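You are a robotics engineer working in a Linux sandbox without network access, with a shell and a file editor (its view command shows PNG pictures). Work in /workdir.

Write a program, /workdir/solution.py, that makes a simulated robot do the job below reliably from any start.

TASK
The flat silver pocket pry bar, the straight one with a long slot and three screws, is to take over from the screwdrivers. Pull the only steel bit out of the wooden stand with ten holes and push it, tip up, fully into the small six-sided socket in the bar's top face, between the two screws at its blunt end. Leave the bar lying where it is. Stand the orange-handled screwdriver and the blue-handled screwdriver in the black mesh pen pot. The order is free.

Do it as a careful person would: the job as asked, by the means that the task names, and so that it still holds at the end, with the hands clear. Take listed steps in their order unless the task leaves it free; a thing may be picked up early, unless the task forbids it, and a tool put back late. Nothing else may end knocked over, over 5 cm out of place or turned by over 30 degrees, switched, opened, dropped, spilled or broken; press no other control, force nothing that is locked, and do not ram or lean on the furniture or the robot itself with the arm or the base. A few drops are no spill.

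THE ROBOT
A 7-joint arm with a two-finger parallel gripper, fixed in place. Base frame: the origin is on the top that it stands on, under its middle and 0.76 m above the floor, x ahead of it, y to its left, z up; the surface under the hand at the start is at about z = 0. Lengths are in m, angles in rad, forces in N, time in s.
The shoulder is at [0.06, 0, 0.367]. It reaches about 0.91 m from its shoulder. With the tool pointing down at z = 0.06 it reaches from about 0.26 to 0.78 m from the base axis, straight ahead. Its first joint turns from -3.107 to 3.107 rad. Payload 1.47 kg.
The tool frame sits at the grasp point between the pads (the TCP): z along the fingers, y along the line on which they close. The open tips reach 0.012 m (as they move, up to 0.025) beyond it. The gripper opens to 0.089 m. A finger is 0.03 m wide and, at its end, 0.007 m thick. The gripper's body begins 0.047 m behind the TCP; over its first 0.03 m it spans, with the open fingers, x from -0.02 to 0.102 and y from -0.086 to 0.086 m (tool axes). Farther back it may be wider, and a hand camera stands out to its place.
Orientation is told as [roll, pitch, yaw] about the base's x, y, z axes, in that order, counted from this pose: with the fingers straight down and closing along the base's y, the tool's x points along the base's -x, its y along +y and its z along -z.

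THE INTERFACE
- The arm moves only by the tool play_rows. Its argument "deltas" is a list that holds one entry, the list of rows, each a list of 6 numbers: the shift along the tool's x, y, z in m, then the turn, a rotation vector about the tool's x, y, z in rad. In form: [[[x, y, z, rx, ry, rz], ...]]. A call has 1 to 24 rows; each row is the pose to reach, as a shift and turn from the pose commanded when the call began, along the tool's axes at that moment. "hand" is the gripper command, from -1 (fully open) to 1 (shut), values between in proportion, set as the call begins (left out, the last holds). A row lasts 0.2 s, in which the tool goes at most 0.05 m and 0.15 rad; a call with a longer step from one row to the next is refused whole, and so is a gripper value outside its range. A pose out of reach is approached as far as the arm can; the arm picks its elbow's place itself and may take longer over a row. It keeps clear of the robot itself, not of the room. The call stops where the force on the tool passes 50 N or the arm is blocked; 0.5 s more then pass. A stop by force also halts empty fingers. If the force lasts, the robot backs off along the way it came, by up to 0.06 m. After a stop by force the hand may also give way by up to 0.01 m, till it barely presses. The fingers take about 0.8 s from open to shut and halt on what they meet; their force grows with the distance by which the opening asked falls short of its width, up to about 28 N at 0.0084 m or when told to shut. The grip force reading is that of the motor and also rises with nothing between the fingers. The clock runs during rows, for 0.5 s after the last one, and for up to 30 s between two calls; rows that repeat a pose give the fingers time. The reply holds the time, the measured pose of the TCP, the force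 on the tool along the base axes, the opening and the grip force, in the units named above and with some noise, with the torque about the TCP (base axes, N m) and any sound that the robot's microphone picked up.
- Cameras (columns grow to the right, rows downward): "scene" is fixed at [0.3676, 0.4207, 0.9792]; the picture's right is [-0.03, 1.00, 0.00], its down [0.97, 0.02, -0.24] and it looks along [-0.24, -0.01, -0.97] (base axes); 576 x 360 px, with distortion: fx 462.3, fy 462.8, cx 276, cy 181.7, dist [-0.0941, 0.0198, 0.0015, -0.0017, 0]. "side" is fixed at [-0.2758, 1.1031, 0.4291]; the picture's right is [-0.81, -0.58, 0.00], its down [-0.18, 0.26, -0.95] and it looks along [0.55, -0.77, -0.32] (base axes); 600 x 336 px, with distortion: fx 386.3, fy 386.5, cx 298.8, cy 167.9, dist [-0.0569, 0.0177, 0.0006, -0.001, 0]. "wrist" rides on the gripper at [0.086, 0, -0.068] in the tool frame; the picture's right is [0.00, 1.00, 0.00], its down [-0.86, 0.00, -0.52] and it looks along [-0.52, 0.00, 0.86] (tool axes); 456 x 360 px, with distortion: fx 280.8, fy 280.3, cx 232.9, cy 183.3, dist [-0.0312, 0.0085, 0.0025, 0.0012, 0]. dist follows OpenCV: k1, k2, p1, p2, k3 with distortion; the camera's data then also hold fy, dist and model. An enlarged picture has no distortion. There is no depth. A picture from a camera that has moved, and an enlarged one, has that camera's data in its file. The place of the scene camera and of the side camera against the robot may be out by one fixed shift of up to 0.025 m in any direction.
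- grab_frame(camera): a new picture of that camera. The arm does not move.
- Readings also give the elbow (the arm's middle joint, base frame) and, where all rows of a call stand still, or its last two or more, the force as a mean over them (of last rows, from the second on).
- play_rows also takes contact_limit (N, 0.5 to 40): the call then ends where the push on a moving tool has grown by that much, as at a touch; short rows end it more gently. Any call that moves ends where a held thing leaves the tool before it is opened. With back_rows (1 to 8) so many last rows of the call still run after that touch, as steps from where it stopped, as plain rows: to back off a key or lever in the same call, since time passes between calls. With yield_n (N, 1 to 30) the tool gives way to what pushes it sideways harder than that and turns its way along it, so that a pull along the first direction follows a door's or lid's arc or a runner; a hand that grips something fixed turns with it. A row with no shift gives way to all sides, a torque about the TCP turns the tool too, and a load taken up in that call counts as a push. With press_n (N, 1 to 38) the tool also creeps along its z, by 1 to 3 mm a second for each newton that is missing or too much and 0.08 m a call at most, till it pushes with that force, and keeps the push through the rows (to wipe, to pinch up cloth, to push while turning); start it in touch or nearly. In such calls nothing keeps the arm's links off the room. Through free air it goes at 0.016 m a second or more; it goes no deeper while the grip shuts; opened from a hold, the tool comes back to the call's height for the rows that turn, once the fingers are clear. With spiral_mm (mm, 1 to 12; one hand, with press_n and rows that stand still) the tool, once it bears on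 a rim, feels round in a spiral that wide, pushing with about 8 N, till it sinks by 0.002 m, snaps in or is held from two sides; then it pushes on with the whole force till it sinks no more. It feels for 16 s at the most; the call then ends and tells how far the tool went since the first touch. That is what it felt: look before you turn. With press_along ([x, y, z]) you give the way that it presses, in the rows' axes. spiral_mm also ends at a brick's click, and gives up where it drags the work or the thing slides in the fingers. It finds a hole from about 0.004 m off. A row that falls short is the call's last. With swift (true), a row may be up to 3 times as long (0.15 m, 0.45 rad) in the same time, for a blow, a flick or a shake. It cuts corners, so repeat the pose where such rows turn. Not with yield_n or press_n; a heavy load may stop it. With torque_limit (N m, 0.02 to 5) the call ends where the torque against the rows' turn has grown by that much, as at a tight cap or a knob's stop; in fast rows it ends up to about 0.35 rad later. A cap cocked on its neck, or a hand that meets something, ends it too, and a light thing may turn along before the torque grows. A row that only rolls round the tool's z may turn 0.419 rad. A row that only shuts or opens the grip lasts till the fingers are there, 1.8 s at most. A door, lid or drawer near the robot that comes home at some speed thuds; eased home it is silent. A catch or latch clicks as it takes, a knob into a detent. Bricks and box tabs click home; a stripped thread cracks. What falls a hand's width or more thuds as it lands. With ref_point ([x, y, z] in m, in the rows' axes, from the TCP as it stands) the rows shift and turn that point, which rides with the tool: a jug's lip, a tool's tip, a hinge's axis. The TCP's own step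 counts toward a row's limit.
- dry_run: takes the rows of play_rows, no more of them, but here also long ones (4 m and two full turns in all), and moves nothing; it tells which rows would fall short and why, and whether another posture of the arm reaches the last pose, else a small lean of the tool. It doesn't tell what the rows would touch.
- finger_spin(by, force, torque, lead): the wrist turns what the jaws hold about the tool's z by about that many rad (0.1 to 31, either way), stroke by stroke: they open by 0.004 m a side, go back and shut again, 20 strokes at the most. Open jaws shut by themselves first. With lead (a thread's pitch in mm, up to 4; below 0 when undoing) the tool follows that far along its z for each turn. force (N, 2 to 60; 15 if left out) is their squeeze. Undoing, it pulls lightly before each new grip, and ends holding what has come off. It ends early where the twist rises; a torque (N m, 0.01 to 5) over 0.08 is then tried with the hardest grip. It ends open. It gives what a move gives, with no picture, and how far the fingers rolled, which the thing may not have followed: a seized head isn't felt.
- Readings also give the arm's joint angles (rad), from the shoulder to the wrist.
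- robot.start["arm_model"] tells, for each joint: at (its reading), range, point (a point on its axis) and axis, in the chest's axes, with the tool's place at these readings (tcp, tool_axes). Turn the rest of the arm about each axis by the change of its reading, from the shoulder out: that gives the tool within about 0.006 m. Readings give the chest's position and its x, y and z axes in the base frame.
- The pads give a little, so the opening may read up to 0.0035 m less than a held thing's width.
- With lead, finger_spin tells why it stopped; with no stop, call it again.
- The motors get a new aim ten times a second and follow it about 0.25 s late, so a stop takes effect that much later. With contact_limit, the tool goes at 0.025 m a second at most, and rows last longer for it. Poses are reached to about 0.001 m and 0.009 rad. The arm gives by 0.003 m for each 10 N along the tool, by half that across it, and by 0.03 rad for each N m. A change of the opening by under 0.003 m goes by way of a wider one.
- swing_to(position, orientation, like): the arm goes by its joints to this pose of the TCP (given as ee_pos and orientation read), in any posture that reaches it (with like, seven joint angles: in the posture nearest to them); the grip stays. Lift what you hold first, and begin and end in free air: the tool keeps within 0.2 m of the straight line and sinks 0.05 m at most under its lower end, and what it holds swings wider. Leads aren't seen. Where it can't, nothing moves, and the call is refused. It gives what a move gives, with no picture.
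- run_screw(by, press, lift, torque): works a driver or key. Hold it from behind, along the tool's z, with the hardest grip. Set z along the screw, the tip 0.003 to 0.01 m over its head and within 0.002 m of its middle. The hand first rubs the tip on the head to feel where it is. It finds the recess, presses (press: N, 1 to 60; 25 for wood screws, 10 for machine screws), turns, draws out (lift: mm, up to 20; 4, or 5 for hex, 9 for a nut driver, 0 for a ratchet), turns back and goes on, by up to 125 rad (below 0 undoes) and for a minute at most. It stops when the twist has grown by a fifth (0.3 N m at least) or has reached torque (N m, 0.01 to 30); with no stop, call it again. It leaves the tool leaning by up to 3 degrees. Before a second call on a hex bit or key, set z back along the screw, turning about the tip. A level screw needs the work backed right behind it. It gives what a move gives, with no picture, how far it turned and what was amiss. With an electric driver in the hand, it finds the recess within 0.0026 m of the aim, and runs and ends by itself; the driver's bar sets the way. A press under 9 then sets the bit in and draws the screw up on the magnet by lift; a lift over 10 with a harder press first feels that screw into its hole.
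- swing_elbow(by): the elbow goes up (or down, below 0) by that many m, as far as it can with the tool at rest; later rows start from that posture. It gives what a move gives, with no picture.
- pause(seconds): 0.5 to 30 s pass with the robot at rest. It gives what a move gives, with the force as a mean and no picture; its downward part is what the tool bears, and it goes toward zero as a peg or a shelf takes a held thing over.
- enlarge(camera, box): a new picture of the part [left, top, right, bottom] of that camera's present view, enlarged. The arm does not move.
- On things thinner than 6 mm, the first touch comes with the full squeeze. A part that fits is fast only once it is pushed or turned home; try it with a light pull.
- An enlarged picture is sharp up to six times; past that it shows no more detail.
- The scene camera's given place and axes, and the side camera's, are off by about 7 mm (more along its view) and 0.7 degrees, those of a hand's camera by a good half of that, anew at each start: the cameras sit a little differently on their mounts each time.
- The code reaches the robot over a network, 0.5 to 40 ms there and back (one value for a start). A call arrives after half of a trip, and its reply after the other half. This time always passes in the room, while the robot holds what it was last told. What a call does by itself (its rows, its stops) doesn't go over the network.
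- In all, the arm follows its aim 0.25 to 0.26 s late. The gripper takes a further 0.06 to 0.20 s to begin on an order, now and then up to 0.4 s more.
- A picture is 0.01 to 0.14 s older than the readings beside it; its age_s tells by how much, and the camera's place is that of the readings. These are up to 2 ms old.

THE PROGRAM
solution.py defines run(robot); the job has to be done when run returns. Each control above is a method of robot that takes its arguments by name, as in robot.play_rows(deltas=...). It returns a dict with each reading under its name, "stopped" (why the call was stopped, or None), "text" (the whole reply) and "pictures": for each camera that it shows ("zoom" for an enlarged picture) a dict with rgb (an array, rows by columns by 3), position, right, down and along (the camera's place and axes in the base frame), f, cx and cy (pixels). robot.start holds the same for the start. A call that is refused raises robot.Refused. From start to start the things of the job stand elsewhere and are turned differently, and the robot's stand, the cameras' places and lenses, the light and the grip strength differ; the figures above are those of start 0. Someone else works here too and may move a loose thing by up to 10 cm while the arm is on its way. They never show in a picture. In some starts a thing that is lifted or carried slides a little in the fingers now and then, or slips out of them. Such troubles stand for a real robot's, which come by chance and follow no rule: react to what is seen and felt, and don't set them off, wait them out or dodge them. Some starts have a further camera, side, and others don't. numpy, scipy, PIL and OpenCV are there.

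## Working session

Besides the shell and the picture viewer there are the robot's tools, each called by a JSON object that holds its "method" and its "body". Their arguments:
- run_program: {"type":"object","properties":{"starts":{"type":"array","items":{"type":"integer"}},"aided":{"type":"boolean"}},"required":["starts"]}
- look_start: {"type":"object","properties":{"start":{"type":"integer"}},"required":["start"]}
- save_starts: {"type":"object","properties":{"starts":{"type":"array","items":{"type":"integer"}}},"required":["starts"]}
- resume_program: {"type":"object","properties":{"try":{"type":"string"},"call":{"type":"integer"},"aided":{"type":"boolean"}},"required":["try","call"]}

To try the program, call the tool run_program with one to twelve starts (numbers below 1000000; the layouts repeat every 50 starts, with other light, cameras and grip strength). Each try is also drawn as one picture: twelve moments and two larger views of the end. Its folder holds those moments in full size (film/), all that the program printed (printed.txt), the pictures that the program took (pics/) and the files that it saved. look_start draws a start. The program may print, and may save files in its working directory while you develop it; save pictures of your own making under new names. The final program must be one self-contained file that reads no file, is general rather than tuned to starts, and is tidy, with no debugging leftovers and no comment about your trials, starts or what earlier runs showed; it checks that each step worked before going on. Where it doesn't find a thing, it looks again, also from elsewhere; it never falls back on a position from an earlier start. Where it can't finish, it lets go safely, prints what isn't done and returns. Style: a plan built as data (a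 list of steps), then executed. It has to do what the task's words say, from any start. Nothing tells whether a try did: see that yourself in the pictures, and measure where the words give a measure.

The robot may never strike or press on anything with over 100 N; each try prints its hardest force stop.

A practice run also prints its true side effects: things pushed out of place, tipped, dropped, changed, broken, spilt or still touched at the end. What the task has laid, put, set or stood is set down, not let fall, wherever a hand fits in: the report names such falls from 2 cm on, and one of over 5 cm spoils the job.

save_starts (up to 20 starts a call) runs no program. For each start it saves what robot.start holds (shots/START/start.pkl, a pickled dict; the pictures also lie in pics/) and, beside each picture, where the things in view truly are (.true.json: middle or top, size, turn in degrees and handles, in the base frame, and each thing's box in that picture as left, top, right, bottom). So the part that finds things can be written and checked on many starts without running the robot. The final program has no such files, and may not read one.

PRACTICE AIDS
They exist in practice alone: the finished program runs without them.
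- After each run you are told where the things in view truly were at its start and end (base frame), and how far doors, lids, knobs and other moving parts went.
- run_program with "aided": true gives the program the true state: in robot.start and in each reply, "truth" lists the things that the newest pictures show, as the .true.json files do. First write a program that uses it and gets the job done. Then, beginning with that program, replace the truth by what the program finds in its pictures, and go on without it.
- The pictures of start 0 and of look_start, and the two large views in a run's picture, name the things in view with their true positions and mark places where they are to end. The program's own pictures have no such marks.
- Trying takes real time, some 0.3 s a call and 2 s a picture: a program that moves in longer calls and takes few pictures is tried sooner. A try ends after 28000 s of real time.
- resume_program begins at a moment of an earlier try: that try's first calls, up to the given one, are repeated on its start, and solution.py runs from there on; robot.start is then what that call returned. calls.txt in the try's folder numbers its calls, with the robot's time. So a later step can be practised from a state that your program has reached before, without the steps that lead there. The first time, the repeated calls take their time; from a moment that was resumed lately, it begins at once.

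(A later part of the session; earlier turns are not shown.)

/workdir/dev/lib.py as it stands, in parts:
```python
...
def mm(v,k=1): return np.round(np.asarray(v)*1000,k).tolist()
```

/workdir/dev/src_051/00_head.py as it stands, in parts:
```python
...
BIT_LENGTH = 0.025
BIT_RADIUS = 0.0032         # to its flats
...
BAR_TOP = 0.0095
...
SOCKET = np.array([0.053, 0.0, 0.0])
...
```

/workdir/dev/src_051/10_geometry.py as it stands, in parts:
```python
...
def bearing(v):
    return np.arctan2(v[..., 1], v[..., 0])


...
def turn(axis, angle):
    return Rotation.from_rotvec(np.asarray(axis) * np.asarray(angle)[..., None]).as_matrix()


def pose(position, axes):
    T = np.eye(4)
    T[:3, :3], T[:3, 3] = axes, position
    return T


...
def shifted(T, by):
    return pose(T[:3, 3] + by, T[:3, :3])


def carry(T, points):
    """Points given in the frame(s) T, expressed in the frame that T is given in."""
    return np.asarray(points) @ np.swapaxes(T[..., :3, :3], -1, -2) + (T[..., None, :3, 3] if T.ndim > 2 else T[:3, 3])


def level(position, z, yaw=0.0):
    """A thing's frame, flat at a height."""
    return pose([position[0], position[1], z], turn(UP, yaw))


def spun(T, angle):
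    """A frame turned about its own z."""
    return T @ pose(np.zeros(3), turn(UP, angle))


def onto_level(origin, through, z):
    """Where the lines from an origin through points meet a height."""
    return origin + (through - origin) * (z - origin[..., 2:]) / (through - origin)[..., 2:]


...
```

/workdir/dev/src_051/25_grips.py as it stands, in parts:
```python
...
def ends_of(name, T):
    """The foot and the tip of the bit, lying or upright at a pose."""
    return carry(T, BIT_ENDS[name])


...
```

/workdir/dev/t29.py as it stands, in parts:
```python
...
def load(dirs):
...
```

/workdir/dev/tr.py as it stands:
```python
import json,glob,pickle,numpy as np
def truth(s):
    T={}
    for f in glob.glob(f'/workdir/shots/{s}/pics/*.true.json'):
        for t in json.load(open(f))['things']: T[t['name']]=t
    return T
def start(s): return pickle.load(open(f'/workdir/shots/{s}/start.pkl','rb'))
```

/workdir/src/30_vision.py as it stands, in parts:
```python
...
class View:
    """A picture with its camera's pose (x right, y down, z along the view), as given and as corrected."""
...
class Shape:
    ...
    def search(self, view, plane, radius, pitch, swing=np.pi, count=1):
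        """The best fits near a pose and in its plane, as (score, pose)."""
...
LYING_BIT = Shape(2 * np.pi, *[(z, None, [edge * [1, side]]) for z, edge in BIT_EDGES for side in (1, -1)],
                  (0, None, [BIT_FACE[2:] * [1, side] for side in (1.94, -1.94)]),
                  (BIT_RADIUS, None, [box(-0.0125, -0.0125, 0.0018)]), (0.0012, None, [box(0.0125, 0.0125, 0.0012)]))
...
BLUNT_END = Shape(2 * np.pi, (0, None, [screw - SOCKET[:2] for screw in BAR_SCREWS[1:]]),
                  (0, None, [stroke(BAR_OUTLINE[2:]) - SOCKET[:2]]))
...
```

View /workdir/dev/v.png

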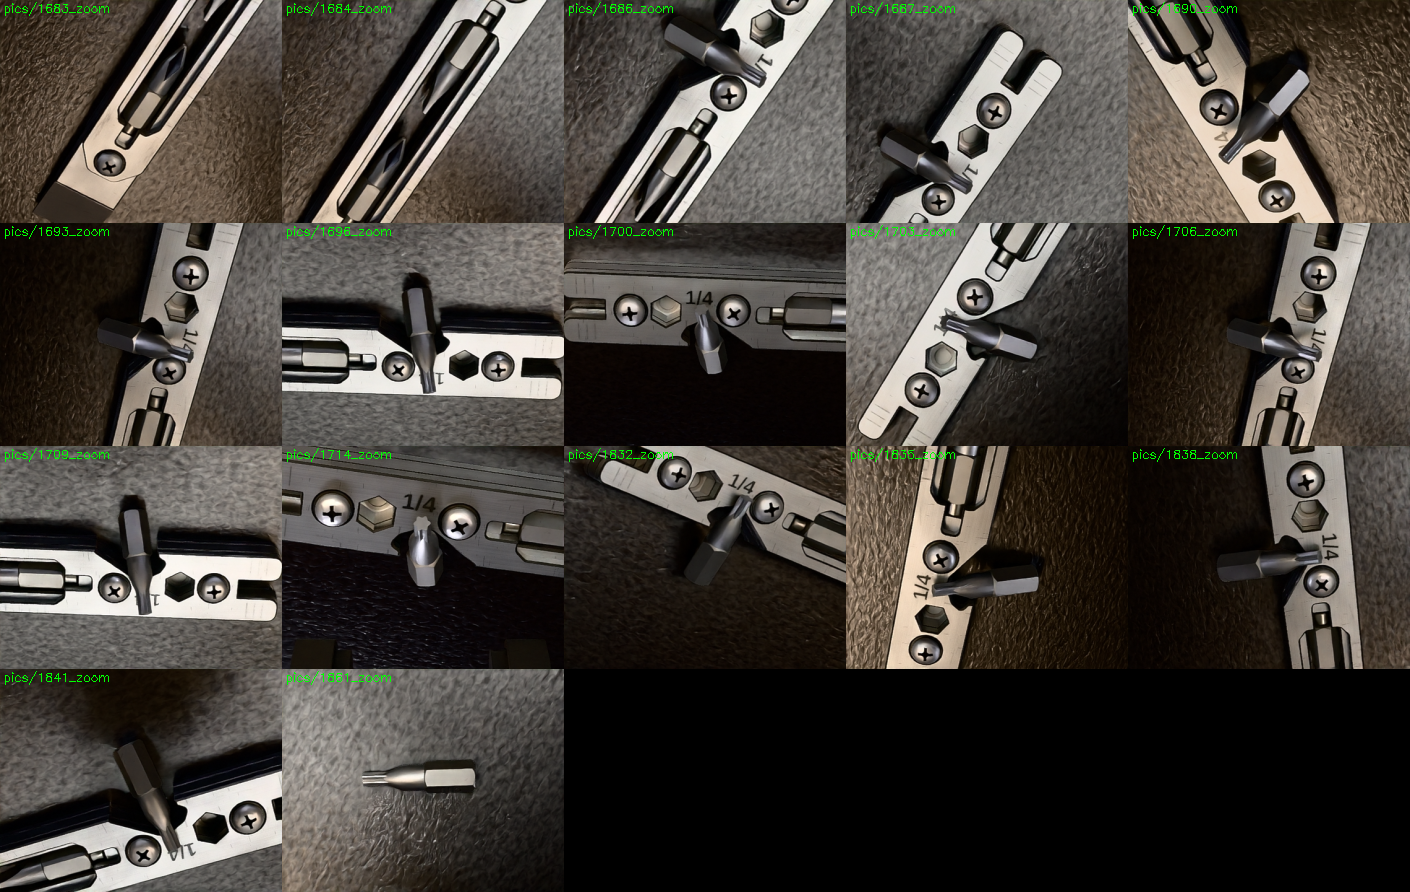

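```bash
cd /workdir && cat > dev/t45.py <<'EOF'
from lib import *
import lib,json
def log(*a): pass
lib.log=log
d='runs/051_start36/pics/'
bar=level([0.152-0.053*np.cos(np.radians(88)),0.603-0.053*np.sin(np.radians(88))],BAR_TOP,np.radians(88))
for n in (1686,1687,1690,1693,1696,1700,1703,1706,1709,1832,1835,1838,1841):
    p=json.load(open(d+'%d_zoom.json'%n)); p['rgb']=cv2.imread(d+'%d_zoom.png'%n)[...,::-1]; v=View(p)
    s,e=BLUNT_END.search(v,bar@pose(SOCKET,np.eye(3)),0.012,0.0003,0.08)[0]
    v.camera=shifted(v.camera,(carry(bar,SOCKET)-e[:3,3]))
    eye=v.camera[:3,3]; out=[]
    s0,rough=LYING_BIT.search(v,level([0.141,0.593],BIT_RADIUS),0.012,0.0005)[0]
    for lean in (0,0.3,0.55,0.8):
        best=(0,)
        for yaw in (0,np.pi):
            mid=onto_level(eye,rough[:3,3],BIT_RADIUS*np.cos(lean)+BIT_LENGTH/2*np.sin(lean))
            g=pose(mid,spun(rough,yaw)[:3,:3]@turn([0,1,0],-lean))
            best=max(best,LYING_BIT.search(v,g,0.004,0.0004,0.3)[0],key=lambda f:f[0])
        out.append('%.2f %s %4.0f'%(best[0],mm(ends_of('lying bit',best[1])[0,:2],0),np.degrees(bearing(best[1][:3,0]))))
    print(n,'%.2f %.2f'%(s,s0),*out,sep=' | ')
EOF
python dev/t45.py
```

```text
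1686 | 0.33 0.42 | 0.44 [159.0, 592.0] -177 | 0.45 [135.0, 592.0]    3 | 0.47 [136.0, 591.0]    7 | 0.31 [139.0, 592.0]   11
1687 | 0.58 0.42 | 0.43 [159.0, 592.0] -177 | 0.48 [134.0, 591.0]    3 | 0.50 [136.0, 591.0]    8 | 0.30 [136.0, 591.0]   12
1690 | 0.48 0.43 | 0.45 [136.0, 591.0]   20 | 0.57 [135.0, 591.0]   15 | 0.57 [135.0, 591.0]   11 | 0.39 [138.0, 592.0]    4
1693 | 0.52 0.40 | 0.44 [134.0, 592.0]   -8 | 0.40 [157.0, 589.0]  171 | 0.39 [136.0, 591.0]    4 | 0.29 [136.0, 590.0]   17
1696 | 0.59 0.38 | 0.45 [137.0, 591.0]    6 | 0.57 [134.0, 591.0]    8 | 0.69 [135.0, 591.0]    9 | 0.48 [136.0, 591.0]   11
1700 | 0.58 0.27 | 0.27 [158.0, 591.0]  179 | 0.28 [135.0, 591.0]    6 | 0.31 [134.0, 592.0]    0 | 0.26 [157.0, 594.0] -170
1703 | 0.56 0.37 | 0.37 [158.0, 596.0] -169 | 0.39 [157.0, 596.0] -167 | 0.61 [136.0, 591.0]   10 | 0.39 [138.0, 592.0]    8
1706 | 0.51 0.37 | 0.41 [133.0, 592.0]   -8 | 0.37 [157.0, 589.0]  172 | 0.34 [135.0, 591.0]    8 | 0.29 [153.0, 592.0]  152
1709 | 0.61 0.40 | 0.48 [137.0, 591.0]    7 | 0.61 [134.0, 591.0]    8 | 0.73 [135.0, 591.0]    9 | 0.56 [136.0, 591.0]   11
1832 | 0.52 0.38 | 0.43 [128.0, 591.0]   -6 | 0.42 [130.0, 592.0]    3 | 0.46 [130.0, 591.0]   14 | 0.46 [130.0, 589.0]   25
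1835 | 0.43 0.47 | 0.45 [153.0, 596.0] -172 | 0.43 [152.0, 596.0] -164 | 0.42 [129.0, 591.0]    4 | 0.45 [131.0, 592.0]   -8
1838 | 0.47 0.41 | 0.43 [153.0, 592.0] -175 | 0.44 [130.0, 591.0]    5 | 0.45 [130.0, 591.0]   12 | 0.47 [130.0, 590.0]   19
1841 | 0.51 0.39 | 0.40 [128.0, 591.0]    3 | 0.54 [129.0, 591.0]    7 | 0.53 [130.0, 591.0]    9 | 0.45 [131.0, 591.0]   14
```

```bash
cd /workdir && md5sum solution.py dev/solution_051.py && wc -l solution.py && python -c "import ast;ast.parse(open('solution.py').read());print('parses')" && awk 'length>120' solution.py | wc -l && grep -n 'log(\|_T\b\|mm(\|# dev\|open(\|truth\|imwrite\|np.load\|pickle' solution.py; sed -n 1,40p solution.py; tail -n 80 solution.py
```

```text
cb7fe32b42b98986ade44fd6766067be  solution.py
cb7fe32b42b98986ade44fd6766067be  dev/solution_051.py
1605 solution.py
parses
0
"""Seat the steel bit in the pry bar's socket and stand the two screwdrivers in the pen pot.

Things are found by matching their outlines in top-down maps made from the cameras' pictures: roughly with
the scene camera, then closely with the wrist camera. Hand poses are chosen from many candidates by reach
and clearance. The job is the list of steps in PLAN; every step is checked and, if need be, done again.
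Lengths are in m, angles in rad, forces in N.
"""
from contextlib import suppress
from itertools import product
from typing import NamedTuple

import cv2
import numpy as np
from scipy.optimize import least_squares
from scipy.spatial import ConvexHull
from scipy.spatial.distance import cdist
from scipy.spatial.transform import Rotation

# The hand and the arm.
FULL_OPEN = 0.089
SHUT = 0.001                # greatest opening that shut, empty fingers read
FINGER_REACH = 0.025        # finger tips beyond the TCP, with the jaws nearly shut
FINGER_HALF_WIDTH = 0.015
FINGER_THICKNESS = 0.007
STRETCHED = 0.5             # elbow angle below which the arm counts as fully stretched

# The things of the job.
STAND_TOP = 0.019
STAND_HOLES = np.array([(0.024 * i, y, 0.0) for i in range(-2, 3) for y in (0.013, -0.013)])
BIT_LENGTH = 0.025
BIT_RADIUS = 0.0032         # to its flats
BIT_ENDS = {"lying bit": np.outer([-0.5, 0.5], [BIT_LENGTH, 0, 0]),     # its foot and its tip, in its own frame
            "upright bit": np.outer([0, 1], [0, 0, BIT_LENGTH])}
BIT_SUNK = 0.009            # depth of the stand's holes
BIT_OUT = 0.0096            # how far the held bit's foot stands out beyond the finger tips
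BAR_TOP = 0.0095
BAR_PULL = 0.55             # least force on a hand that lifts the bar's blunt end
SOCKET = np.array([0.053, 0.0, 0.0])
SOCKET_MOUTH = 0.0075       # across flats
SOCKET_FLOOR = 0.0028
            index = self.planner.go(paths, costs, self.hand.held.grip.opening, "the pot", margin=0.001, comfort=0.006)
            self.hand.check()
            if self.eyes.shows(RIM, pot, 0.25):
                break
            self.sight_pot(aside=0.35)
        else:
            raise Snag("the pot is not to be seen clearly")
        _, raised, entry, *_, end = paths[index]
        self.arm.reach(raised, 0.015)
        self.arm.reach(entry, 0.015)
        self.hand.check()
        self.arm.touch(shifted(end, 0.012 * UP), 0.005, 3.0)
        if self.arm.pose[2, 3] > end[2, 3] + 0.03:
            raise Snag("the %s screwdriver met something on its way into the pot" % name)
        self.arm.touch(shifted(self.arm.pose, (end[2, 3] - 0.012 - self.arm.pose[2, 3]) * UP), 0.001, 2.0)
        self.hand.check()
        if abs(self.arm.pose[2, 3] - end[2, 3]) > POT_FLOOR / 2 and not self.eyes.shows(RIM, pot, 0.2, 0.015):
            raise Snag("the pot is not where it was")
        self.hand.release(name + " in pot", end @ self.hand.held.pose)

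    def driver_stands(self, name):
        if name not in self.hand.left_at or not self.eyes.in_pot(name):
            return False
        self.things.pop(name, None)
        return True

    def withdraw(self):
        """Take the hand well clear of the work."""
        self.arm.rise(max(0.0, 0.26 - self.arm.pose[2, 3]))


PLAN = [
    Step("find the things",
         actions=[Job.find_things], check=Job.things_found, needed=True),
    Step("calibrate the wrist camera",
         actions=[Job.calibrate], check=Job.camera_calibrated, needed=True),
    Step("seat the bit in the pry bar's socket",
         actions=[Job.find_bit, Job.stand_bit_up, Job.take_bit, Job.insert_bit], check=Job.bit_seated),
    Step("stand the orange screwdriver in the pot",
         actions=[Job.take_driver, Job.stand_driver], check=Job.driver_stands, subject=("orange",)),
    Step("stand the blue screwdriver in the pot",
         actions=[Job.take_driver, Job.stand_driver], check=Job.driver_stands, subject=("blue",)),
]
TRIES = 3       # of a step, before the other steps get their turn
ROUNDS = 4


def perform(job, step, actions):
    """Run actions of a step and give the last one's result; after a snag the hand is emptied and drawn clear."""
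    try:
        return [action(job, *step.subject) for action in actions][-1]
    except Exception as snag:
        print("%s: %s" % (step.title, snag))
        with suppress(Exception):
            job.hand.recover()
        return False


def attempt(job, step):
    """Do a step till its check holds; tells whether it does."""
    for _ in range(TRIES):
        perform(job, step, step.actions)
        if perform(job, step, [step.check]):
            return True
    return False


def run(robot):
    job = Job(robot)
    undone = PLAN
    for _ in range(ROUNDS):
        for step in undone:
            if not attempt(job, step) and step.needed:
                break
        undone = [step for step in PLAN if not perform(job, step, [step.check])]
        if not undone:
            break
    job.withdraw()
    for step in undone:
        print("Not done: %s" % step.title)
```

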